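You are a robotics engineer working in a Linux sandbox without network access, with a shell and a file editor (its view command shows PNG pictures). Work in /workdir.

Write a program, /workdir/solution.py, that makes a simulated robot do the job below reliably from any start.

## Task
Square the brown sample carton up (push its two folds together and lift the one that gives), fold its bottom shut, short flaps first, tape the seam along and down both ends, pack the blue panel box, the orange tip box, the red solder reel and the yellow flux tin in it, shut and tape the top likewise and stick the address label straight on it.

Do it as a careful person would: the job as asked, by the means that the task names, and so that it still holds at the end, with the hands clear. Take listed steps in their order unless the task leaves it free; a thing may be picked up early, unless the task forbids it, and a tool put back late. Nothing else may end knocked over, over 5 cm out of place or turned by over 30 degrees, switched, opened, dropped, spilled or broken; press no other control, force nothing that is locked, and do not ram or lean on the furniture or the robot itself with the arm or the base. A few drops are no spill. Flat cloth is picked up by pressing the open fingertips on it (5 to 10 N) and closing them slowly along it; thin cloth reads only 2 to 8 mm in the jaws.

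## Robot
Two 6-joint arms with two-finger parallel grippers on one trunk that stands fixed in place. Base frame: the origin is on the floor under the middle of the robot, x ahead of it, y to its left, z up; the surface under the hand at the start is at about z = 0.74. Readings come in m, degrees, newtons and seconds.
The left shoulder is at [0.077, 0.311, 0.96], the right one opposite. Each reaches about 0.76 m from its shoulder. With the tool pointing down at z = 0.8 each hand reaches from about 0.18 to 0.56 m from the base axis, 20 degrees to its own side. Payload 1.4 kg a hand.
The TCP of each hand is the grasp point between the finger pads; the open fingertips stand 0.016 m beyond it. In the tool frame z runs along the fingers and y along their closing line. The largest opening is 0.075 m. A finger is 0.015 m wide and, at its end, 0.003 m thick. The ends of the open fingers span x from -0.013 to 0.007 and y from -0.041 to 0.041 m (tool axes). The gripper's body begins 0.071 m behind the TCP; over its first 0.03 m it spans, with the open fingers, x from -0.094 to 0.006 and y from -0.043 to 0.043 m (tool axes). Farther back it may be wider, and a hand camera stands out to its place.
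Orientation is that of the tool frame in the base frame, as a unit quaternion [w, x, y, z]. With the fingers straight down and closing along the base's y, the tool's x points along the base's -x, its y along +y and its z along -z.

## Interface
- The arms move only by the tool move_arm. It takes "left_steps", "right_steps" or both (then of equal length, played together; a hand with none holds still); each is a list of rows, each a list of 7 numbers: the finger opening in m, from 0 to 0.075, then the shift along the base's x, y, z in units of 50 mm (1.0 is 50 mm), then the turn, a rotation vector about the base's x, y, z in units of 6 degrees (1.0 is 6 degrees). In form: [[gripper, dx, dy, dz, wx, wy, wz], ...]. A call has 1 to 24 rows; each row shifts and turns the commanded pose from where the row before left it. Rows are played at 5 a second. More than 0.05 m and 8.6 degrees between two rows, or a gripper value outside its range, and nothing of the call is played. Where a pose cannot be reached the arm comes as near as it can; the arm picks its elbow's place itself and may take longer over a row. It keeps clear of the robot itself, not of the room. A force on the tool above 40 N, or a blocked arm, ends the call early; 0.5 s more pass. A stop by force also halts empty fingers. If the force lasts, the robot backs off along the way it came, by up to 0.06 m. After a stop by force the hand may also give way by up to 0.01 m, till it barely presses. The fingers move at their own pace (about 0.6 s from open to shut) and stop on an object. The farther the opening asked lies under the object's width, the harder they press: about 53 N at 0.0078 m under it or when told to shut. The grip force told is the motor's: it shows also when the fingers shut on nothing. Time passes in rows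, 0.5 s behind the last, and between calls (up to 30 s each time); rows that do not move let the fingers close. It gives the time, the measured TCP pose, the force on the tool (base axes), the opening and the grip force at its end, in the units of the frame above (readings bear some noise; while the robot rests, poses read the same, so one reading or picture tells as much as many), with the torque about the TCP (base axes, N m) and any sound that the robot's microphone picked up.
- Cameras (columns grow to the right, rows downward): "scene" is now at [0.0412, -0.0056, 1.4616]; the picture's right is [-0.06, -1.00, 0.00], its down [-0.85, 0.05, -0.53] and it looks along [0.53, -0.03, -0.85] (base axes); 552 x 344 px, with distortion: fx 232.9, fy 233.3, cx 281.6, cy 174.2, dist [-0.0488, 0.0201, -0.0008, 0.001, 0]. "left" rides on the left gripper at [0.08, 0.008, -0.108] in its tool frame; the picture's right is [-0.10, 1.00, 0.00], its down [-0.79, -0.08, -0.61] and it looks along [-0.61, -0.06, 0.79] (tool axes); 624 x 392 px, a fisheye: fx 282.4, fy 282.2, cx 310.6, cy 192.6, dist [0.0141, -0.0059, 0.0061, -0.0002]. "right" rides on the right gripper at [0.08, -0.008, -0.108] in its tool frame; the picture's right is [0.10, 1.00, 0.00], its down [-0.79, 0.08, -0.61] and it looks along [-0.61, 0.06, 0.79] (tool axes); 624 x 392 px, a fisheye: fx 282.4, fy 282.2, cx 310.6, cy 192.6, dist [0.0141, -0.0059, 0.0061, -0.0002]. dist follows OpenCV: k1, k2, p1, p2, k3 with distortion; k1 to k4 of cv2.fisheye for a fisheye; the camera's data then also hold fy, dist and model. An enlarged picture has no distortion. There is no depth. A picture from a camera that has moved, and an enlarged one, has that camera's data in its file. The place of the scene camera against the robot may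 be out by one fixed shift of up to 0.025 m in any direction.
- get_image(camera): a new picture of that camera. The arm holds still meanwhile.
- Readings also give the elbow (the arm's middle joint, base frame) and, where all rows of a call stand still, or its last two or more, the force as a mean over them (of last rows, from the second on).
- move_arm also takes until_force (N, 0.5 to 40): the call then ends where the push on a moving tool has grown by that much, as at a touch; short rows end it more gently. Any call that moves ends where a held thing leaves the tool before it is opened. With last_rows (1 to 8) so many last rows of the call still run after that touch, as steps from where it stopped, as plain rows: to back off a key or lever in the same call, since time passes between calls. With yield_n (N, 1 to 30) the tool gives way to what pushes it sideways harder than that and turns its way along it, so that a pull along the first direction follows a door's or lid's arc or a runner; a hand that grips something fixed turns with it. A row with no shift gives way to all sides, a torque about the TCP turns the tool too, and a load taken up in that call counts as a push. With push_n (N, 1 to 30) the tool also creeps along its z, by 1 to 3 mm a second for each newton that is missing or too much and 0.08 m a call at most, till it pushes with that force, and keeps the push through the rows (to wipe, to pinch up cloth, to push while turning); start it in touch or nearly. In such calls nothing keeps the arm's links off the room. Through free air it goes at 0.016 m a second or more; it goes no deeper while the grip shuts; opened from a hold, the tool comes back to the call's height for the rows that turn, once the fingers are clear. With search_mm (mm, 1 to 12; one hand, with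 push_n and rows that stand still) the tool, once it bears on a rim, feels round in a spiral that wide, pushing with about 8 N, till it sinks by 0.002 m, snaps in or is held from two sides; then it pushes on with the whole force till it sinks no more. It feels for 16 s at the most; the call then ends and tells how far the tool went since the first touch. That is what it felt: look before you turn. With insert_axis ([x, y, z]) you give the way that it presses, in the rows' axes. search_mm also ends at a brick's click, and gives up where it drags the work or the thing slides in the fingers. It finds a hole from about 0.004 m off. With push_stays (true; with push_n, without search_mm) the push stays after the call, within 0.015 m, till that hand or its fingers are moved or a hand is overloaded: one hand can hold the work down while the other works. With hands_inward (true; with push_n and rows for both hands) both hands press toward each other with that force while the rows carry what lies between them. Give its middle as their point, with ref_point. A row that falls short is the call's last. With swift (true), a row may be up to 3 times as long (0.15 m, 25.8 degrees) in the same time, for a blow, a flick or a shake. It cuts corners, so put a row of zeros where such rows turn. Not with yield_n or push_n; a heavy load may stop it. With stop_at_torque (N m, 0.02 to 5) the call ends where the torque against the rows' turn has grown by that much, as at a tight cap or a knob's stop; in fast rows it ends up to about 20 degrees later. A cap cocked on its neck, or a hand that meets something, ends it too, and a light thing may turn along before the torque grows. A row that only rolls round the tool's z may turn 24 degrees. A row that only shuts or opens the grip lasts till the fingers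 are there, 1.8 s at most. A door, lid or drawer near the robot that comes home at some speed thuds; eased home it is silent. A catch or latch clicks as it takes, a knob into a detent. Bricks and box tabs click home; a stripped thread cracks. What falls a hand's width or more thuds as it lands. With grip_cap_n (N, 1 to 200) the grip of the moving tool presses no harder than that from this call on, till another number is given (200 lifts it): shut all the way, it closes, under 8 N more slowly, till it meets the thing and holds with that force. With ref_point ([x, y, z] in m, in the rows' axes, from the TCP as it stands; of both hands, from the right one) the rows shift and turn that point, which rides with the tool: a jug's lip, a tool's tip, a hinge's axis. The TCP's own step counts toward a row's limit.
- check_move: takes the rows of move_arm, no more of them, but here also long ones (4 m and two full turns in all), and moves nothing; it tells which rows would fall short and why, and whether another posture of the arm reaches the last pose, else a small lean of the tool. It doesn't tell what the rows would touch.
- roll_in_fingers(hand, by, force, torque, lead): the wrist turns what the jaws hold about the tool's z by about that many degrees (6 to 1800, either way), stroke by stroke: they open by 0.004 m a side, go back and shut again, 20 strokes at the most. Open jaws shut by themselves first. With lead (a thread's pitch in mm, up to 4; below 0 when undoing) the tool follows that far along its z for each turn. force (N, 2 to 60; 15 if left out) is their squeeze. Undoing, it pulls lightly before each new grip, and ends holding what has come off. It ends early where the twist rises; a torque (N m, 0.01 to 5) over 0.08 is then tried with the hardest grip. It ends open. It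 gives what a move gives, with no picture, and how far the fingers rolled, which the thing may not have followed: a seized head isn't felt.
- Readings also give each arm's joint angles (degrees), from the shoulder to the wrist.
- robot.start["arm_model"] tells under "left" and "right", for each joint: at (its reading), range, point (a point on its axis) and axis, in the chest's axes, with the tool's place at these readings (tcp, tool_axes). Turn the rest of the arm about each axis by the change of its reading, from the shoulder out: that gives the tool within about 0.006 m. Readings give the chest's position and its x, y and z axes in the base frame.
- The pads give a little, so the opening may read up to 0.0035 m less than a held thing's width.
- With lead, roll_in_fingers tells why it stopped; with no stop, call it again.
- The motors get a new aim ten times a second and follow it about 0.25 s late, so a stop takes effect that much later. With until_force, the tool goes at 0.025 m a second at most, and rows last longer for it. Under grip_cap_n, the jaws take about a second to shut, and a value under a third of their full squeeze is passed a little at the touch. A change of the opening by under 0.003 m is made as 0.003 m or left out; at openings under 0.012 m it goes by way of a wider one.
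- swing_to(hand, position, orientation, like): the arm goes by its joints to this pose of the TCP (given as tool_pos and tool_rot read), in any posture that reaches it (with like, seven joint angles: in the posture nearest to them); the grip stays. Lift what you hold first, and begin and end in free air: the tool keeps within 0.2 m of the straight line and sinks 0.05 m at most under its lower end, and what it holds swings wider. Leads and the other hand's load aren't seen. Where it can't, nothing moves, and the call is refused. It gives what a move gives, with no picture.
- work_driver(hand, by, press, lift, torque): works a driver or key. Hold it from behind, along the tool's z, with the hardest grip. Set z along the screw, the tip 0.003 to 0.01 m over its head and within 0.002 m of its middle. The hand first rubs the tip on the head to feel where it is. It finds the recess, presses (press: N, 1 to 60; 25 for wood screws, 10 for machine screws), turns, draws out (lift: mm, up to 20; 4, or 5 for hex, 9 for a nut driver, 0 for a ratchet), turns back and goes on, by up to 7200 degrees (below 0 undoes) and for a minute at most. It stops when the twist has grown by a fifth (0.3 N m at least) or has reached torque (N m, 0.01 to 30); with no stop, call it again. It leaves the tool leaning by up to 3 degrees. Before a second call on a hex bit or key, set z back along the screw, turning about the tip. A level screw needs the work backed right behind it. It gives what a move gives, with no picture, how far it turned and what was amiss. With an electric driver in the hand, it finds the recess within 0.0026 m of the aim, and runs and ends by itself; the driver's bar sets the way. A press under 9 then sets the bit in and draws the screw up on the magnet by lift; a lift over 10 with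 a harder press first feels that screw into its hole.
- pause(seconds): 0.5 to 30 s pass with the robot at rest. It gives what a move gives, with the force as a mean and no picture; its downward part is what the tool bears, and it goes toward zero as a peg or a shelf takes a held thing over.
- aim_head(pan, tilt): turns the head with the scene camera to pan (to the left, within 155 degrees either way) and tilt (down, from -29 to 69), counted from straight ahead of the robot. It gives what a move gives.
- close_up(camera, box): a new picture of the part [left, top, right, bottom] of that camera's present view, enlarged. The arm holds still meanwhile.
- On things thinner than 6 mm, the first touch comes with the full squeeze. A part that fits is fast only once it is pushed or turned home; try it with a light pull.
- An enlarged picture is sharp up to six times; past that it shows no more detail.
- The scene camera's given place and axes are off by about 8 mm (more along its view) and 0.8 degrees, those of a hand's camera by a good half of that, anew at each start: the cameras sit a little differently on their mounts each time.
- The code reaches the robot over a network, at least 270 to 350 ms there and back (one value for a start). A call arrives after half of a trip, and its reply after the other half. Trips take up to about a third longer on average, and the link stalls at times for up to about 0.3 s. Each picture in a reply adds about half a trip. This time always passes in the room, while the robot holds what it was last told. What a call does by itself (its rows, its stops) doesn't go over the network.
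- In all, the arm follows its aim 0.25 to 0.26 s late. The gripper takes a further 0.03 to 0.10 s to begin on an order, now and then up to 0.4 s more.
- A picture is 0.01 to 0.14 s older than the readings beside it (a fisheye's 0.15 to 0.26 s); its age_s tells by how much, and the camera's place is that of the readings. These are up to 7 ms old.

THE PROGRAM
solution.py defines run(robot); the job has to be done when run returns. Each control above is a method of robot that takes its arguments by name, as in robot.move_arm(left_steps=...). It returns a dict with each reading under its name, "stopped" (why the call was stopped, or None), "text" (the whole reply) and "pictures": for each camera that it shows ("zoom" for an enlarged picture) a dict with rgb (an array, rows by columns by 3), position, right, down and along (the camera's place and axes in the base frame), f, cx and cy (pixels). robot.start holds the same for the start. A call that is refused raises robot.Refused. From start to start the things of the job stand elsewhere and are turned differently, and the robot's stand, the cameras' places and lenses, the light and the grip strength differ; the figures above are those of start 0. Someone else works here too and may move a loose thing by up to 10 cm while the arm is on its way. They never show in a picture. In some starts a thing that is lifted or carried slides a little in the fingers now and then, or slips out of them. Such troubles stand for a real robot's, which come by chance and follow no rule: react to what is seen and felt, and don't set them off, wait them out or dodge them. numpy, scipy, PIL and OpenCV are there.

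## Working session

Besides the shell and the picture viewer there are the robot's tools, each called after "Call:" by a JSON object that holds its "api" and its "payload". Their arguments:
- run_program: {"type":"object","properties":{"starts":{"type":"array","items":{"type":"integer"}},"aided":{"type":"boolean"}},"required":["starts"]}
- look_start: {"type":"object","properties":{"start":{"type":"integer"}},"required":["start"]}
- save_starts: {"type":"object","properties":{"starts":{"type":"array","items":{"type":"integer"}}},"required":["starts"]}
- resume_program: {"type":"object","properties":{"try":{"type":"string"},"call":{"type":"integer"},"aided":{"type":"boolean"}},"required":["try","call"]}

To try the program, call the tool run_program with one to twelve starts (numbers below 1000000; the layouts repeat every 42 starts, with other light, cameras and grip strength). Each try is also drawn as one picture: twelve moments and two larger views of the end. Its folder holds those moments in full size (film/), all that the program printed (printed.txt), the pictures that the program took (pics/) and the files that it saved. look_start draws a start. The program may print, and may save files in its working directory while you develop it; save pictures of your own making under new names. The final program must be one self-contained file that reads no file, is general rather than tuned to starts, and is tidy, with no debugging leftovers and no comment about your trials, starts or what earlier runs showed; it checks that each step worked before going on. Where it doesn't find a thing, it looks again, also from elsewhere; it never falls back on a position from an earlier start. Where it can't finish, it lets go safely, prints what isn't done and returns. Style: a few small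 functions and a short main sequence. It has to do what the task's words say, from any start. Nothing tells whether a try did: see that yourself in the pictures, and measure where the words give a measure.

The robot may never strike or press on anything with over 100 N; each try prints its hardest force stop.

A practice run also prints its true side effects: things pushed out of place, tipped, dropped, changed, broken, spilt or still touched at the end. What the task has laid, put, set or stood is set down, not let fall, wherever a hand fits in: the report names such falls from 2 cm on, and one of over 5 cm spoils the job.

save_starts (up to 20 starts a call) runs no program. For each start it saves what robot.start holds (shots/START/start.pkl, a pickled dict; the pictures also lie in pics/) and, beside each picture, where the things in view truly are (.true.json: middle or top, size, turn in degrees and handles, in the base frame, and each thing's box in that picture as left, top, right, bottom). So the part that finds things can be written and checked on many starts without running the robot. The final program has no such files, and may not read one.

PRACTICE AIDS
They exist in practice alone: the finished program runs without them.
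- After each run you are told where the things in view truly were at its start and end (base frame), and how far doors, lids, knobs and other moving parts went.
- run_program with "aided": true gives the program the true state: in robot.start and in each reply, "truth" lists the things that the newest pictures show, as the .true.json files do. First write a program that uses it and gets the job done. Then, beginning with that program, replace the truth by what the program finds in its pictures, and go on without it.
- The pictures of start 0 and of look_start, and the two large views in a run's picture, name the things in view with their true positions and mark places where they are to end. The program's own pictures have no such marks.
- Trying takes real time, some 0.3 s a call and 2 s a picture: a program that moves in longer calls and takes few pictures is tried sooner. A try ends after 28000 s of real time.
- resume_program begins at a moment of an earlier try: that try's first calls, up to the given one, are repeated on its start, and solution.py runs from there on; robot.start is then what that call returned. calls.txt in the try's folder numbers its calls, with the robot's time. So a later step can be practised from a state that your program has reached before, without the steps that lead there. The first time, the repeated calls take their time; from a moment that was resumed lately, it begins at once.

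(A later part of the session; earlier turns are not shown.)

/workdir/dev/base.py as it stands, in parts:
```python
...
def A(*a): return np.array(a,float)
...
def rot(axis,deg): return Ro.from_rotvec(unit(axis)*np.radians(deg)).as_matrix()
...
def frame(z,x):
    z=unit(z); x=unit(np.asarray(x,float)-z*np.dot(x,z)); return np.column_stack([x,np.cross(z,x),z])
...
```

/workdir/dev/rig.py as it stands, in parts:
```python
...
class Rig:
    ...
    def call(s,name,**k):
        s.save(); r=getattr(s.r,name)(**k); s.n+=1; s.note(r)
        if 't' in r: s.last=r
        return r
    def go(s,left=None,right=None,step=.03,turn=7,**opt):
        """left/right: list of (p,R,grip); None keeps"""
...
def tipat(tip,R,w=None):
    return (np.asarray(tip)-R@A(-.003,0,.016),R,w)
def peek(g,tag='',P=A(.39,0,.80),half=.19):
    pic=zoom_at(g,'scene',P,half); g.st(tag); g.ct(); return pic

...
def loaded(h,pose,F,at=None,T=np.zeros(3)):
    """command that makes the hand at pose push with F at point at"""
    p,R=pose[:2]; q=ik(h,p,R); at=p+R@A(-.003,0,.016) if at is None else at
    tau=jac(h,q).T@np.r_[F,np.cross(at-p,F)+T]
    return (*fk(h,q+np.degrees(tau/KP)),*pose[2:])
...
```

View /workdir/view/a.png

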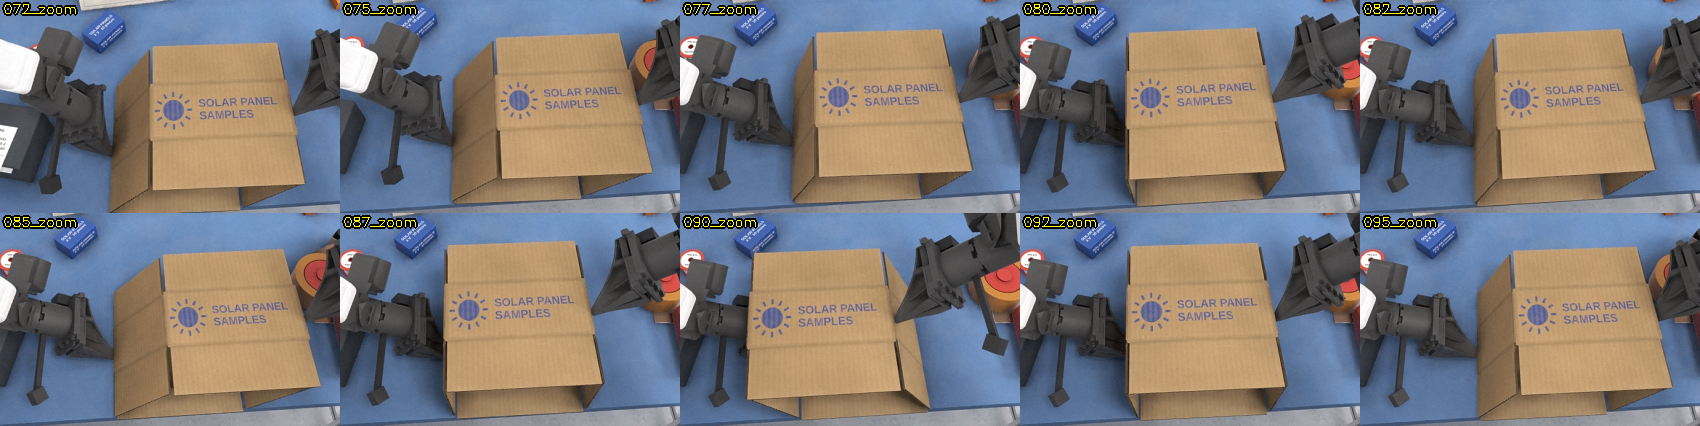

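```bash
cd /workdir && ls && ls dev && cat dev/base.py dev/rig.py && cat dev/mk dev/state dev/v
```

```text
__pycache__
dev
pics
runs
shots
solution.py
start0
view
_state.py
base.py
e1.py
e2.py
e3.py
e4.py
e5.py
last
mk
ortho.py
rig.py
scene0.py
state
tile.py
v
import numpy as np, cv2, pickle
from scipy.spatial.transform import Rotation as Ro
np.set_printoptions(precision=4,suppress=True,linewidth=200)
SIDE={'left':1,'right':-1}
def A(*a): return np.array(a,float)
def unit(v): v=np.asarray(v,float); return v/np.linalg.norm(v)
def rot(axis,deg): return Ro.from_rotvec(unit(axis)*np.radians(deg)).as_matrix()
X,Y,Z=np.eye(3)
def q2R(q): return Ro.from_quat([q[1],q[2],q[3],q[0]]).as_matrix()
def R2q(R): q=Ro.from_matrix(R).as_quat(); return [q[3],q[0],q[1],q[2]]
def rv(R): return Ro.from_matrix(R).as_rotvec()
def frame(z,x):
    z=unit(z); x=unit(np.asarray(x,float)-z*np.dot(x,z)); return np.column_stack([x,np.cross(z,x),z])
DOWN=frame(-Z,-X)
LO=A(-148,-88,2,-88,2,-118); HI=A(173,118,175,88,178,118)
def fk(h,q,all=False):
    s=SIDE[h]; q=list(q)
    if len(q)==7: q=q[:2]+q[3:]
    R=rot(Z,-s*q[0]); p=A(.06,.3*s,.96)+R@A(.02,0,0); pts=[p]
    R=R@rot(Y,q[1]); p=p+R@A(0,0,.264); pts.append(p)
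    R=R@rot(Y,q[2]-90); p=p+R@A(.245,0,.06); pts.append(p)
    R=R@rot(Y,q[3]); p=p+R@A(.074,0,0); pts.append(p)
    R=R@rot(Z,s*(q[4]-90))@rot(X,-s*q[5]); p=p+R@A(.1663,0,-.044)
    R=R@np.array([[0,0,1.],[0,1,0],[-1,0,0]])
    return (p,R,pts) if all else (p,R)
def ik(h,p,R):
    s=SIDE[h]; w=p-.1663*R[:,2]-.044*R[:,0]-A(.06,.3*s,.96)
    yaw=np.degrees(np.arctan2(w[1],w[0])); B=rot(Z,yaw); w=B.T@w; Rl=B.T@R
    side=np.degrees(np.arcsin(np.clip(Rl[1,2],-1,1))); pit=np.degrees(np.arctan2(-Rl[2,2],Rl[0,2]))
    if pit<-90: pit+=360
    M=(rot(Y,pit)@rot(Z,side)).T@Rl
    roll=np.degrees(np.arctan2(M[2,1],M[1,1]))
    u=w-rot(Y,pit)@A(.074,0,0)-A(.02,0,0); d=np.hypot(u[0],u[2]); l1,l2=.264,np.hypot(.245,.06)
    c=(l1*l1+d*d-l2*l2)/(2*l1*d)
    if abs(c)>1: return None
    q2=np.degrees(np.arctan2(u[0],u[2])-np.arccos(c))
    f=u-rot(Y,q2)@A(0,0,.264)
    fp=np.degrees(np.arctan2(-f[2],f[0])+np.arctan2(.06,.245))
    return A(-s*yaw,q2,(fp-q2+90+90)%360-90,(pit-fp+180)%360-180,90+s*side,-s*roll)
def margin(h,p,R):
    q=ik(h,p,R)
    return -99 if q is None else min((q-LO).min(),(HI-q).min(),q[2]-16)

LOG=[]
def log(*a):
    s=' '.join(str(np.round(x,4)) if isinstance(x,(np.ndarray,float)) else str(x) for x in a)
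    open('log.txt','a').write(s+'\n')
def lerp(a,b,t):
    return (a[0]+(b[0]-a[0])*t, Ro.from_rotvec(rv(b[1]@a[1].T)*t).as_matrix()@a[1], a[2]+(b[2]-a[2])*t)
class Rig:
    def __init__(s,robot):
        s.r=robot; s.last=robot.start; s.cmd={}; s.n=0; s.truth={}
        for h in SIDE: s.cmd[h]=(*s.pose(h),min(.075,s.last[h+'_gripper_width']))
        s.note(robot.start); s.scene=robot.start['pictures'].get('scene'); s.hist={}; s.mem={}
        if 'STATE' in globals():
            s.n,s.cmd,s.scene,s.mem=pickle.loads(STATE); s.scene['rgb']=np.zeros((344,552,3))
    def save(s):
        s.hist[s.n]=pickle.dumps((s.n,s.cmd,{k:v for k,v in s.scene.items() if k!='rgb'},s.mem)); pickle.dump(s.hist,open('state.pkl','wb'))
    def note(s,r):
        s.truth={t['name'].replace('brown sample carton','C'):t for t in r.get('truth',[])} or s.truth
    def pose(s,h): return np.array(s.last[h+'_tool_pos']),q2R(s.last[h+'_tool_rot'])
    def force(s,h): return np.array(s.last[h+'_ft_force'])
    def width(s,h): return s.last[h+'_gripper_width']
    def call(s,name,**k):
        s.save(); r=getattr(s.r,name)(**k); s.n+=1; s.note(r)
        if 't' in r: s.last=r
        return r
    def go(s,left=None,right=None,step=.03,turn=7,**opt):
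        """left/right: list of (p,R,grip); None keeps"""
        paths={h:(p if isinstance(p,list) else [p]) for h,p in (('left',left),('right',right)) if p is not None}
        cur={h:s.cmd[h] for h in paths}; pts={h:[cur[h]] for h in paths}
        for k in range(max(map(len,paths.values()))):
            nxt={}
            for h,p in paths.items():
                w=tuple(p[min(k,len(p)-1)])+(None,None)
                nxt[h]=tuple(cur[h][i] if w[i] is None else w[i] for i in range(3))
            n=max(max(np.linalg.norm(nxt[h][0]-cur[h][0])/step,np.degrees(np.linalg.norm(rv(nxt[h][1]@cur[h][1].T)))/turn) for h in paths)
            n=max(1,int(np.ceil(n-1e-6)))
            for h in paths: pts[h]+=[lerp(cur[h],nxt[h],(i+1)/n) for i in range(n)]
            cur=nxt
        N=len(pts[h])-1
        for a in range(0,N,24):
            b=min(N,a+24)
            rows={h+'_steps':[[float(np.clip(q[2],0,.075)),*map(float,(q[0]-p[0])/.05),*map(float,np.degrees(rv(q[1]@p[1].T))/6)] for p,q in zip(P[a:b],P[a+1:b+1])] for h,P in pts.items()}
            r=s.call('move_arm',**rows,**opt)
            for h in paths: s.cmd[h]=pts[h][b]
            extra=[l for l in r['text'].split('\n') if not l.startswith(('left_','right_','chest','head','t: ','left joints','right joints','truth'))]
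            if extra: log('  !',s.n,str(extra)[:400])
            if any('out of reach' in l for l in extra) and not r['stopped']: r['stopped']='short'
            if r['stopped']:
                for h in paths: s.cmd[h]=(*s.pose(h),s.cmd[h][2])
                return False
        return True
    def hand(s,h,path,**k): return s.go(**{h:path},**k)
    def grip(s,h,w,**k): return s.hand(h,(None,None,w),**k)
    def shot(s,cam): return s.call('get_image',camera=cam)['pictures'][cam]
    def zoom(s,cam,box): return s.call('close_up',camera=cam,box=[int(b) for b in box])['pictures']['zoom']
    def st(s,tag=''):
        s.save()
        o=[f'#{s.n} t={s.last["t"]}',tag]
        for h in SIDE:
            p,R=s.pose(h); o+=[h[0].upper(),p,'e',np.round((p-s.cmd[h][0])*1000).astype(int),'F',np.round(s.force(h)).astype(int),'w',s.width(h)]
        log(*o)
    def ct(s):
        c=s.truth.get('C'); o=[]
        if c: o+=['C',c['centre'],c['yaw'],c['tilt'],c['size']]
        o+=[''.join(w[0] for w in k.split()[1:])+'=%d'%t['now'] for k,t in sorted(s.truth.items()) if 'now' in t]
        log('   ',*o)
def project(pic,P):
    d=np.asarray(P,float)-pic['position']; x,y,z=d@pic['right'],d@pic['down'],d@pic['along']
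    x,y=x/z,y/z; k=pic.get('dist')
    if k is not None and pic['model']=='fisheye':
        r=np.hypot(x,y)+1e-9; t=np.arctan(r); m=t*(1+k[0]*t**2+k[1]*t**4+k[2]*t**6+k[3]*t**8)/r; x,y=x*m,y*m
    elif k is not None:
        r2=x*x+y*y; m=1+k[0]*r2+k[1]*r2*r2+k[4]*r2**3
        x,y=x*m+2*k[2]*x*y+k[3]*(r2+2*x*x),y*m+k[2]*(r2+2*y*y)+2*k[3]*x*y
    return np.stack([pic['f']*x+pic['cx'],pic.get('fy',pic['f'])*y+pic['cy']],-1)
def rays(pic,uv):
    uv=np.asarray(uv,float); K=np.array([[pic['f'],0,pic['cx']],[0,pic.get('fy',pic['f']),pic['cy']],[0,0,1]]); k=pic.get('dist')
    f=uv.reshape(-1,1,2)
    if k is not None and pic['model']=='fisheye': n=cv2.fisheye.undistortPoints(f,K,np.array(k,float))
    else: n=cv2.undistortPoints(f,K,None if k is None else np.array(k,float))
    n=n.reshape(uv.shape)
    return n[...,:1]*np.array(pic['right'])+n[...,1:]*np.array(pic['down'])+np.array(pic['along'])
def on_z(pic,uv,z):
    d=rays(pic,uv); o=np.array(pic['position']); return o+d*((z-o[2])/d[...,2:])
def look_pose(h,target,dist,az,el,roll=0):
    """tool pose so that the hand camera sits dist from target, looking along azimuth az, el below the horizon"""
    d=rot(Z,az)@rot(Y,el)@X; right=rot(d,roll)@rot(Z,az)@Y; C=np.column_stack([right,np.cross(d,right),d])
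    s=SIDE[h]; Ct=np.column_stack([A(-.1*s,1,0),A(-.79,-.08*s,-.61),A(-.61,-.06*s,.79)]); U,_,V=np.linalg.svd(Ct); Ct=U@V
    R=C@Ct.T
    return np.asarray(target)-d*dist-R@A(.08,.008*s,-.108),R

def zoom_at(g,cam,P,half):
    ref=g.scene if cam=='scene' else g.shot(cam)
    u=project(ref,P); k=ref['f']/np.linalg.norm(np.asarray(P)-ref['position'])*half
    H,W=ref['rgb'].shape[:2]
    return g.zoom(cam,[max(0,u[0]-1.6*k),max(0,u[1]-k),min(W,u[0]+1.6*k),min(H,u[1]+k)])

def tipat(tip,R,w=None):
    return (np.asarray(tip)-R@A(-.003,0,.016),R,w)
def peek(g,tag='',P=A(.39,0,.80),half=.19):
    pic=zoom_at(g,'scene',P,half); g.st(tag); g.ct(); return pic

def tipof(g,h):
    p,R=g.pose(h); return p+R@A(-.003,0,.016)
KP=A(80,80,80,10,10,10)
def jac(h,q):
    p,R=fk(h,q); J=np.zeros((6,6))
    for j in range(6):
        d=np.array(q,float); d[j]+=.01; p2,R2=fk(h,d); J[:3,j]=(p2-p)/np.radians(.01); J[3:,j]=rv(R2@R.T)/np.radians(.01)
    return J
def loaded(h,pose,F,at=None,T=np.zeros(3)):
    """command that makes the hand at pose push with F at point at"""
    p,R=pose[:2]; q=ik(h,p,R); at=p+R@A(-.003,0,.016) if at is None else at
    tau=jac(h,q).T@np.r_[F,np.cross(at-p,F)+T]
    return (*fk(h,q+np.degrees(tau/KP)),*pose[2:])
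def springF(g,h):
    q=np.delete(g.last[h+'_joint angles'],2); qc=ik(h,*g.cmd[h][:2])
    return np.round(qc-q,1),np.round(np.linalg.solve(jac(h,q).T,KP*np.radians(qc-q)),1)
def resync(g):
    for h in SIDE: g.cmd[h]=(*g.pose(h),g.cmd[h][2])
def cpose(g):
    C=g.truth['C']; u=rot(Z,C['yaw'])@X; return A(*C['centre'][:2],.74),u,np.cross(Z,u)
#!/bin/bash
cd /workdir; cat dev/base.py dev/rig.py "$@" > solution.py; python3 -m py_compile solution.py && date +%T
#!/usr/bin/env python3
import sys,pickle,glob
d=glob.glob('/workdir/runs/%03d_*'%int(sys.argv[1]))[0]
open('/workdir/dev/_state.py','w').write('STATE=%r\n'%pickle.load(open(d+'/state.pkl','rb'))[int(sys.argv[2])])
#!/bin/bash
# tile the last run's pictures: v cols width pattern [n-th last run]
cd /workdir; R=$(dev/last ${4:-1}); python3 dev/tile.py view/a.png $1 $2 $(ls $R/pics/*.png | grep -v /000_ | grep -E "${3:-.}")
```

View /workdir/start0/pics/000_scene.png

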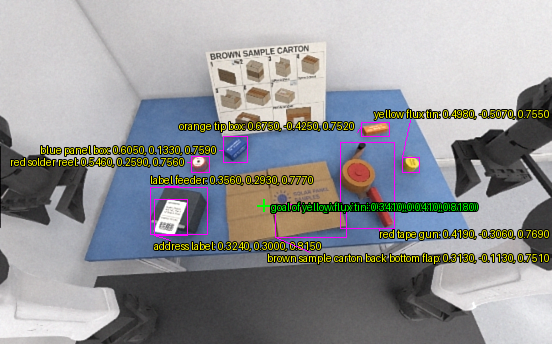

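```bash
cd /workdir && cat dev/e4.py dev/e5.py; ls runs; cat runs/016*/log.txt; cat runs/016*/calls.txt | cut -c1-150 | tail -30; ls runs/016*/pics runs/016*/
```

```text
def run(robot):
    g=Rig(robot)
    u=-Y; v=X
    RL=lambda t: rot(v,-t)@frame(-Z,-v)
    RR=lambda t: rot(v,t)@frame(-Z,-v)
    L=A(.338,.105,.741); H=A(.338,-.112,.743)
    def to(th,F,tl,tr,sh,r=.146):
        t=np.radians(th); d=r*(np.cos(t)*u+np.sin(t)*Z)
        g.go(left=loaded('left',tipat(L+sh*u,RL(tl)),F*u),right=loaded('right',tipat(H+sh*u+d,RR(tr)),-F*u-.5*F*Z*(th>60)),step=.006); peek(g,'th%d'%th,A(.37,-.05,.8))
    to(60,2,35,40,.06)
    to(75,2,50,45,.06,.14)
    to(90,2,55,45,.06,.135)
    to(70,0,55,45,.06,.13)
    to(50,0,55,45,.06,.13)
    to(90,2,55,45,.06,.135)
    to(115,2,62,45,.06,.135)
    to(90,0,62,45,.06,.13)
    to(60,0,62,45,.06,.13)
import re
def row(a,b,w=0): return [w,*map(float,(b[0]-a[0])/.05),*map(float,np.degrees(rv(b[1]@a[1].T))/6)]
def run(robot):
    g=Rig(robot)
    g.go(left=(A(.38,.10,.85),DOWN,0),right=(A(.38,-.3,.85),DOWN,0))
    def probe(tag,a,d,n=22):
        s=g.cmd['right']; rows=[row(s,(A(.38,-.3,.85),a[1])),row((A(.38,-.3,.85),a[1]),a)]+[[0,*map(float,d/.05),0,0,0]]*n
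        t=g.r.check_move(right_steps=rows)['text']
        m=re.search(r'row (\d+): (.*?); short by ([\d.]+)',t)
        if m: k=int(m[1])-2; log(tag,'stop at',a[0]+d*k-unit(d)*float(m[3]),k,m[2])
        else: log(tag,t[:100])
    for y in(-.45,-.3,-.15,0):
        for z in(.74,.80,.86,.93):
            probe('down',(A(.36,y,z),DOWN),A(-.012,0,0))
    for y in(-.3,-.1):
        for z in(.76,.84):
            probe('camleft',(A(.36,y,z),frame(-Z,Y if y<-.2 else A(-1,1,0))),A(-.012,0,0))
    for y in(-.3,-.1):
        for z in(.80,.9):
            probe('fwd45',(A(.50,y,z),rot(Y,-45)@DOWN),A(-.012,0,0))
    probe('other down',(A(.38,-.1,.85),DOWN),A(0,.01,0))
    probe('other lean',(A(.38,-.1,.85),rot(X,40)@DOWN),A(0,.01,0))
    probe('other lean80',(A(.38,-.1,.85),rot(X,80)@DOWN),A(0,.01,0))
    probe('other lean80 high',(A(.38,-.1,.95),rot(X,60)@DOWN),A(0,.01,0))
    g.call('aim_head',pan=-30,tilt=69); g.shot('scene')
    g.go(right=(A(.36,-.1,.83),rot(Y,25)@frame(-Z,A(-1,-.6,0)),.075)); g.shot('right')
002_start0
003_start0
004_start0
005_start0
006_start0
007_start0
008_start0
009_start0
010_start0
011_start0
012_start0
013_start0
014_start0
015_start0
016_start0
#56 t=85.2 th60 L [0.3374 0.0608 0.7567] e [ 1 14 -2] F [3 6 2] w 0.0 R [ 0.3331 -0.2517  0.8832] e [-1 -3 -2] F [ 0 -2  1] w 0.0
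    C [0.351, -0.054, 0.745] -92.0 1 [0.22, 0.096, 0.004] bbf=0 bw=122 fbf=0 lbf=0 ltf=0 lw=57 rbf=0 rtf=0 rw=57
#58 t=87.8 th75 L [0.3372 0.0639 0.7537] e [ 2 11 -1] F [1 5 1] w 0.0 R [ 0.3352 -0.2199  0.8923] e [ 1 -4  2] F [ 0 -5  3] w 0.0
    C [0.352, -0.054, 0.742] -91.0 0 [0.22, 0.096, 0.004] bbf=0 bw=107 fbf=0 lbf=0 ltf=0 lw=72 rbf=0 rtf=0 rw=72
#60 t=90.3 th90 L [0.3372 0.0639 0.7528] e [ 2 10 -1] F [-1  4  1] w 0.0 R [ 0.3353 -0.1769  0.8993] e [ 1  3 10] F [ 0 -3  3] w 0.0
    C [0.349, -0.056, 0.743] -90.0 1 [0.22, 0.096, 0.004] bbf=0 bw=89 fbf=0 lbf=0 ltf=0 lw=90 rbf=0 rtf=0 rw=90
#62 t=93.5 th70 L [0.3369 0.0637 0.7525] e [2 6 2] F [-1  4  3] w 0.0 R [ 0.3332 -0.2229  0.8907] e [-2  5 14] F [ 3 -3  6] w 0.0
    C [0.349, -0.056, 0.742] -90.0 0 [0.22, 0.096, 0.004] bbf=0 bw=107 fbf=0 lbf=0 ltf=0 lw=72 rbf=0 rtf=0 rw=72
#64 t=96.5 th50 L [0.3369 0.0637 0.7525] e [2 6 2] F [-1  4  2] w 0.0 R [ 0.3322 -0.2678  0.8665] e [-3 -1 13] F [-1 -4  5] w 0.0
    C [0.349, -0.056, 0.742] -90.0 0 [0.22, 0.096, 0.004] bbf=0 bw=127 fbf=0 lbf=0 ltf=0 lw=52 rbf=0 rtf=0 rw=52
#66 t=101.1 th90 L [0.337  0.063  0.7526] e [ 2  9 -1] F [-1  6  1] w 0.0 R [ 0.3355 -0.1765  0.8983] e [1 3 9] F [ 1 -2  4] w 0.0
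    C [0.35, -0.056, 0.743] -90.0 1 [0.22, 0.096, 0.004] bbf=0 bw=88 fbf=0 lbf=0 ltf=0 lw=91 rbf=0 rtf=0 rw=91
  ! 67 ['the left wrist leant on something, up to 7 N']
#68 t=104.5 th115 L [0.3388 0.0586 0.7528] e [4 3 2] F [-1  1  1] w 0.0 R [ 0.3351 -0.1202  0.8827] e [1 3 6] F [-1 -1  2] w 0.0
    C [0.347, -0.062, 0.744] -90.0 1 [0.22, 0.096, 0.004] bbf=0 bw=63 fbf=0 lbf=0 ltf=0 lw=117 rbf=0 rtf=0 rw=117
  ! 69 ['the left wrist leant on something, up to 8 N']
#70 t=108.1 th90 L [0.3401 0.0602 0.7527] e [5 1 4] F [-1  0  3] w 0.0 R [ 0.3331 -0.1832  0.8832] e [-2  0 -1] F [-2  0  0] w 0.0
    C [0.346, -0.063, 0.744] -91.0 1 [0.22, 0.096, 0.004] bbf=0 bw=87 fbf=0 lbf=0 ltf=0 lw=92 rbf=0 rtf=0 rw=92
  ! 71 ['the left wrist leant on something, up to 7 N']
#72 t=111.9 th60 L [0.3398 0.0597 0.7529] e [5 1 4] F [-1  1  4] w 0.0 R [ 0.3331 -0.2465  0.8654] e [-2  2 -1] F [-1  0  1] w 0.0
    C [0.346, -0.063, 0.743] -91.0 0 [0.22, 0.096, 0.004] bbf=0 bw=115 fbf=0 lbf=0 ltf=0 lw=64 rbf=0 rtf=0 rw=64
43 67.8 s move_arm
44 68.1 s close_up
45 70.1 s move_arm
46 70.4 s close_up
47 73.0 s move_arm
48 73.3 s close_up
49 75.8 s move_arm
50 76.1 s close_up
51 78.5 s move_arm
52 78.9 s close_up
53 81.7 s move_arm
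54 82.1 s close_up
55 85.2 s move_arm
56 85.6 s close_up
57 87.8 s move_arm
58 88.1 s close_up
59 90.3 s move_arm
60 90.7 s close_up
61 93.5 s move_arm
62 93.9 s close_up
63 96.5 s move_arm
64 96.8 s close_up
65 101.1 s move_arm
66 101.5 s close_up
67 104.5 s move_arm
68 104.9 s close_up
69 108.1 s move_arm
70 108.4 s close_up
71 111.9 s move_arm
72 112.2 s close_up
runs/016_start0/:
calls.txt
film
film.png
log.txt
pics
printed.txt
solution.py
state.pkl

runs/016_start0/pics:
072_zoom.json
072_zoom.png
075_zoom.json
075_zoom.png
077_zoom.json
077_zoom.png
080_zoom.json
080_zoom.png
082_zoom.json
082_zoom.png
085_zoom.json
085_zoom.png
087_zoom.json
087_zoom.png
090_zoom.json
090_zoom.png
092_zoom.json
092_zoom.png
095_zoom.json
095_zoom.png
```

```bash
cd /workdir && python3 -c "
import json
d=json.load(open('shots/0/pics/000_scene.true.json'))
for t in (d if isinstance(d,list) else d.get('things',d)): print(t)
"
```

```text
{'name': 'brown sample carton', 'centre': [0.383, 0.045, 0.742], 'size': [0.22, 0.096, 0.004], 'yaw': -84.0, 'tilt': 0, 'foot_top_z': [0.74, 0.743]}
{'name': 'blue panel box', 'centre': [0.605, 0.133, 0.759], 'size': [0.08, 0.046, 0.038], 'yaw': -42.0, 'tilt': 0, 'foot_top_z': [0.74, 0.778], 'box': [223, 136, 247, 162]}
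{'name': 'brown sample carton inside', 'top': [0.341, 0.041, 0.818], 'size': [0.208, 0.138], 'yaw': -84.0}
{'name': 'orange tip box', 'centre': [0.675, -0.425, 0.752], 'size': [0.1, 0.032, 0.024], 'yaw': 100.0, 'tilt': 0, 'foot_top_z': [0.74, 0.764], 'box': [361, 122, 389, 136]}
{'name': 'red solder reel', 'centre': [0.546, 0.259, 0.756], 'size': [0.052, 0.052, 0.032], 'yaw': 84.0, 'tilt': 0, 'foot_top_z': [0.74, 0.772], 'box': [191, 156, 209, 172]}
{'name': 'yellow flux tin', 'centre': [0.498, -0.507, 0.755], 'size': [0.048, 0.048, 0.03], 'yaw': 174.0, 'tilt': 0, 'foot_top_z': [0.74, 0.77], 'box': [402, 157, 419, 172]}
{'name': 'address label', 'centre': [0.324, 0.3, 0.815], 'size': [0.062, 0.1, 0.0], 'yaw': -103.0, 'tilt': 0, 'foot_top_z': [0.814, 0.816], 'box': [154, 199, 187, 235]}
{'name': 'label feeder', 'centre': [0.356, 0.293, 0.777], 'size': [0.12, 0.118, 0.075], 'yaw': -103.0, 'tilt': 0, 'foot_top_z': [0.74, 0.815], 'box': [150, 187, 207, 234]}
{'name': 'red tape gun', 'centre': [0.419, -0.306, 0.769], 'size': [0.307, 0.125, 0.058], 'yaw': 10.0, 'tilt': 0, 'foot_top_z': [0.74, 0.798], 'handles': [[0.33, -0.339, 0.769]], 'box': [340, 142, 394, 228]}
{'name': 'brown sample carton right bottom flap', 'centre': [0.32, -0.148, 0.744], 'handles': [[0.288, -0.127, 0.744]], 'moves': 'turns', 'axis': [-0.1, 0.99, -0.03], 'pivot': [0.358, -0.144, 0.744], 'now': -0.0, 'shut_open': [90.0, 0.0]}
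{'name': 'brown sample carton back bottom flap', 'centre': [0.313, -0.113, 0.751], 'handles': [[0.287, -0.152, 0.751]], 'moves': 'turns', 'axis': [0.1, -0.99, 0.0], 'pivot': [0.351, -0.109, 0.751], 'now': 0.0, 'shut_open': [90.0, 0.0], 'box': [275, 204, 346, 237]}
{'name': 'brown sample carton right wall', 'centre': [0.402, -0.139, 0.744], 'moves': 'turns', 'axis': [-0.99, -0.1, 0.0], 'pivot': [0.394, -0.064, 0.743], 'now': 2.0, 'shut_open': [90.0, 0.0]}
```

```bash
cd /workdir && dev/v 4 1400 && ls view && ls pics | head
```

```text
a.png
b.png
```

View /workdir/view/a.png

```text
read_image /workdir/view/a.png failed: ret.returncode=1, ret.stderr=b'convert: the picture is 5600x2640 pixels; each side may be at most 4096\n'
```

```bash
cd /workdir && cat dev/tile.py; dev/v 4 400
```

```text
import sys, cv2, numpy as np, glob, os
def tile(files, out, cols=2, w=None, label=True):
    ims=[]
    for f in files:
        im=cv2.imread(f)
        if w: im=cv2.resize(im,(w,int(im.shape[0]*w/im.shape[1])),interpolation=cv2.INTER_CUBIC if w>im.shape[1] else cv2.INTER_AREA)
        if label:
            t=os.path.basename(f)[:-4]
            if 'shots' in f: t=f.split('/')[1]
            cv2.putText(im,t,(3,13),0,0.45,(0,0,0),3); cv2.putText(im,t,(3,13),0,0.45,(0,255,255),1)
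        ims.append(im)
    H=max(i.shape[0] for i in ims); W=max(i.shape[1] for i in ims)
    rows=(len(ims)+cols-1)//cols
    o=np.zeros((rows*H,cols*W,3),np.uint8)
    for k,i in enumerate(ims):
        o[k//cols*H:k//cols*H+i.shape[0],k%cols*W:k%cols*W+i.shape[1]]=i
    cv2.imwrite(out,o)
if __name__=='__main__':
    out=sys.argv[1]; cols=int(sys.argv[2]); w=int(sys.argv[3]) or None
    tile(sys.argv[4:],out,cols,w)
```

View /workdir/view/a.png

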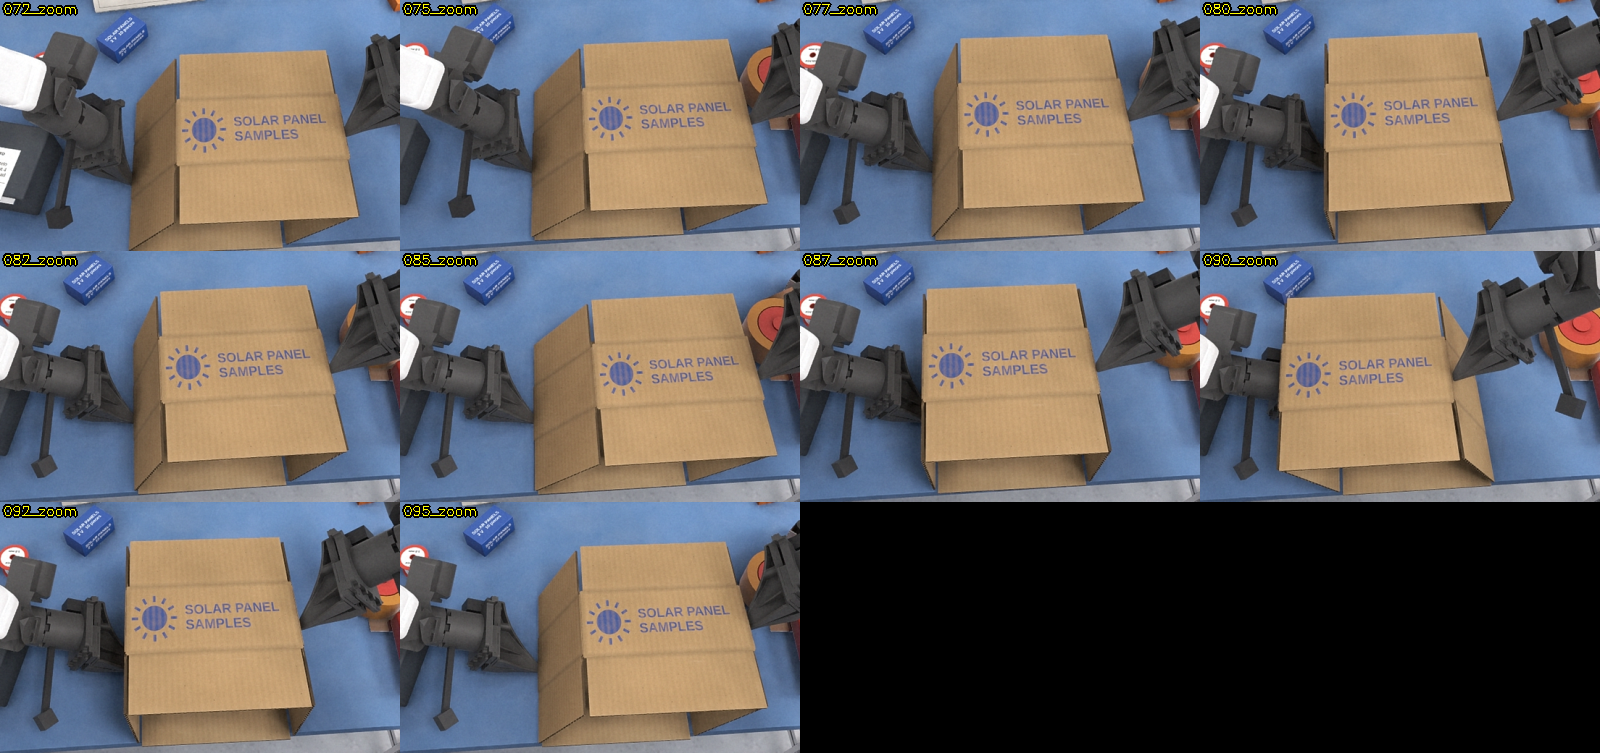

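```bash
cd /workdir && cat > dev/e6.py <<'E'
def run(robot):
    g=Rig(robot)
    u=-Y; v=X
    RL=lambda t: rot(v,-t)@frame(-Z,-v)
    RR=lambda t: rot(v,t)@frame(-Z,-v)
    L=A(.338,.105,.741); H=A(.338,-.112,.743)
    def to(th,F,tl,tr,sh,r=.146,pk=True):
        t=np.radians(th); d=r*(np.cos(t)*u+np.sin(t)*Z)
        g.go(left=loaded('left',tipat(L+sh*u,RL(tl)),F*u),right=loaded('right',tipat(H+sh*u+d,RR(tr)),-F*u-.5*F*Z*(th>60)),step=.01)
        if pk: peek(g,'th%d'%th,A(.37,-.05,.8))
    to(90,0,55,45,.06,.135,False)
    to(70,0,50,45,.06,.14,False)
    to(45,0,45,45,.06,.15)
    to(25,0,45,40,.06,.16)
    to(25,0,45,30,.06,.19)
    g.call('pause',seconds=10); peek(g,'wait',A(.37,-.05,.8))
E
dev/state 16 68 && dev/mk dev/_state.py dev/e6.py
```

```text
10:34:29
```

Call:
{"api": "resume_program", "payload": {"try": "016_start0", "call": 68, "aided": true}}

```text
start 0: the program ran to its end; ended at 128 s after 10 calls; force stops 0; side effects: so carton left is still touched; picture: runs/017_start0/film.png
truly, at the start (base frame, m): brown sample carton middle [0.383, 0.045, 0.742], turned -84.0 degrees; blue panel box middle [0.605, 0.133, 0.759], turned -42.0 degrees; brown sample carton inside top [0.341, 0.041, 0.818], turned -84.0 degrees; orange tip box middle [0.675, -0.425, 0.752], turned 100.0 degrees; red solder reel middle [0.546, 0.259, 0.756], turned 84.0 degrees; yellow flux tin middle [0.498, -0.507, 0.755], turned 174.0 degrees; address label middle [0.324, 0.3, 0.815], turned -103.0 degrees; label feeder middle [0.356, 0.293, 0.777], turned -103.0 degrees; red tape gun middle [0.419, -0.306, 0.769], turned 10.0 degrees; brown sample carton right bottom flap middle [0.32, -0.148, 0.744], turned to -0.0 degrees (shut 90.0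, open 0.0); brown sample carton back bottom flap middle [0.313, -0.113, 0.751], turned to 0.0 degrees (shut 90.0, open 0.0); brown sample carton right wall middle [0.402, -0.139, 0.744], turned to 2.0 degrees (shut 90.0, open 0.0)
truly, at the end (base frame, m): brown sample carton middle [0.345, -0.062, 0.742], turned -90.0 degrees; blue panel box middle [0.605, 0.133, 0.759], turned -42.0 degrees; orange tip box middle [0.675, -0.425, 0.752], turned 100.0 degrees; red solder reel middle [0.546, 0.259, 0.756], turned 84.0 degrees; yellow flux tin middle [0.498, -0.507, 0.755], turned 174.0 degrees; address label middle [0.324, 0.3, 0.815], turned -103.0 degrees; brown sample carton left wall middle [0.344, 0.008, 0.808], turned to 56.9 degrees (shut 90.0, open 0.0); brown sample carton left bottom flap middle [0.262, 0.008, 0.808], turned to 0.1 degrees (shut 90.0, open 0.0); brown sample carton left top flap middle [0.427, 0.009, 0.808], turned to 0.0 degrees (shut 90.0, open 0.0); red tape gun middle [0.419, -0.356, 0.769], turned -4.0 degrees; brown sample carton right wall middle [0.346, -0.215, 0.806], turned to 56.9 degrees (shut 90.0, open 0.0); brown sample carton front bottom flap middle [0.258, -0.063, 0.742], turned to 0.1 degrees (shut 90.0, open 0.0); brown sample carton right bottom flap middle [0.263, -0.215, 0.805], turned to 0.1 degrees (shut 90.0, open 0.0); brown sample carton right top flap middle [0.428, -0.214, 0.805], turned to 0.1 degrees (shut 90.0, open 0.0); brown sample carton back wall middle [0.345, -0.144, 0.871], turned to 123.1 degrees (shut 90.0, open 0.0); brown sample carton back bottom flap middle [0.259, -0.145, 0.871], turned to 0.0 degrees (shut 90.0, open 0.0)
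truly, parts that move: brown sample carton right bottom flap turns from 90 (shut) to 0 (open) degrees: -0 at the start, -0 to 0.1 on the way, 0.1 at the end; brown sample carton back bottom flap turns from 90 (shut) to 0 (open) degrees: 0 at the start, 0 to 0 on the way, 0 at the end; brown sample carton right wall turns from 90 (shut) to 0 (open) degrees: 2 at the start, 2 to 117.1 on the way, 56.9 at the end; brown sample carton left wall turns from 90 (shut) to 0 (open) degrees: 59.8 at the start, 52.5 to 117.1 on the way, 56.9 at the end; brown sample carton left bottom flap turns from 90 (shut) to 0 (open) degrees: 0.1 at the start, 0.1 to 0.1 on the way, 0.1 at the end; brown sample carton left top flap turns from 90 (shut) to 0 (open) degrees: 0 at the start, 0 to 0 on the way, 0 at the end; brown sample carton back wall turns from 90 (shut) to 0 (open) degrees: 120.2 at the start, 62.9 to 127.5 on the way, 123.1 at the end; brown sample carton right top flap turns from 90 (shut) to 0 (open) degrees: 0.1 at the start, 0.1 to 0.1 on the way, 0.1 at the end
```

```bash
cd /workdir && cat $(dev/last)/log.txt; dev/v 4 400
```

```text
  ! 69 ['the left wrist leant on something, up to 6 N']
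#72 t=111.4 th45 L [0.3342 0.056  0.7546] e [-1  0  2] F [-1  1  0] w 0.0 R [ 0.3333 -0.2878  0.8596] e [-2  2 -1] F [-3  1  0] w 0.0
    C [0.345, -0.062, 0.742] -90.0 0 [0.22, 0.096, 0.004] bbf=0 bw=122 fbf=0 lbf=0 ltf=0 lw=57 rbf=0 rtf=0 rw=57
#74 t=114.0 th25 L [0.3338 0.0563 0.7548] e [-1  0  2] F [0 0 0] w 0.0 R [ 0.3329 -0.326   0.8223] e [-2  1 -1] F [-2  1  0] w 0.0
    C [0.345, -0.062, 0.742] -90.0 0 [0.22, 0.096, 0.004] bbf=0 bw=122 fbf=0 lbf=0 ltf=0 lw=57 rbf=0 rtf=0 rw=57
#76 t=116.1 th25 L [0.3338 0.0563 0.7548] e [-1  0  2] F [0 0 0] w 0.0 R [ 0.3324 -0.3507  0.8344] e [-3  1 -3] F [0 1 0] w 0.0
    C [0.345, -0.062, 0.742] -90.0 0 [0.22, 0.096, 0.004] bbf=0 bw=122 fbf=0 lbf=0 ltf=0 lw=57 rbf=0 rtf=0 rw=57
#78 t=127.5 wait L [0.3339 0.0561 0.755 ] e [-1  0  3] F [ 0  0 -1] w 0.0 R [ 0.3327 -0.3507  0.8345] e [-2  1 -3] F [ 1 -1  0] w 0.0
    C [0.345, -0.062, 0.742] -90.0 0 [0.22, 0.096, 0.004] bbf=0 bw=123 fbf=0 lbf=0 ltf=0 lw=56 rbf=0 rtf=0 rw=56
```

```bash
cd /workdir && for r in 002 003 004 005 006; do echo $r; ls runs/${r}_start0/pics/*.png | xargs -n1 basename | tr '\n' ' '; echo; done; python3 dev/tile.py view/a.png 6 260 $(ls runs/00[2-4]*/pics/*zoom.png)
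```

```text
002
000_left.png 000_right.png 000_scene.png 001_zoom.png 002_zoom.png 003_zoom.png 004_zoom.png 005_zoom.png 006_zoom.png 007_zoom.png 008_zoom.png 
003
000_left.png 000_right.png 000_scene.png 021_right.png 022_zoom.png 
004
000_left.png 000_right.png 000_scene.png 003_right.png 004_zoom.png 008_right.png 009_zoom.png 013_left.png 014_zoom.png 018_left.png 019_zoom.png 
005
000_left.png 000_right.png 000_scene.png 004_zoom.png 007_zoom.png 011_zoom.png 014_zoom.png 
006
000_left.png 000_right.png 000_scene.png 002_zoom.png 006_zoom.png 008_zoom.png 011_zoom.png 013_zoom.png 015_zoom.png 018_zoom.png 
```

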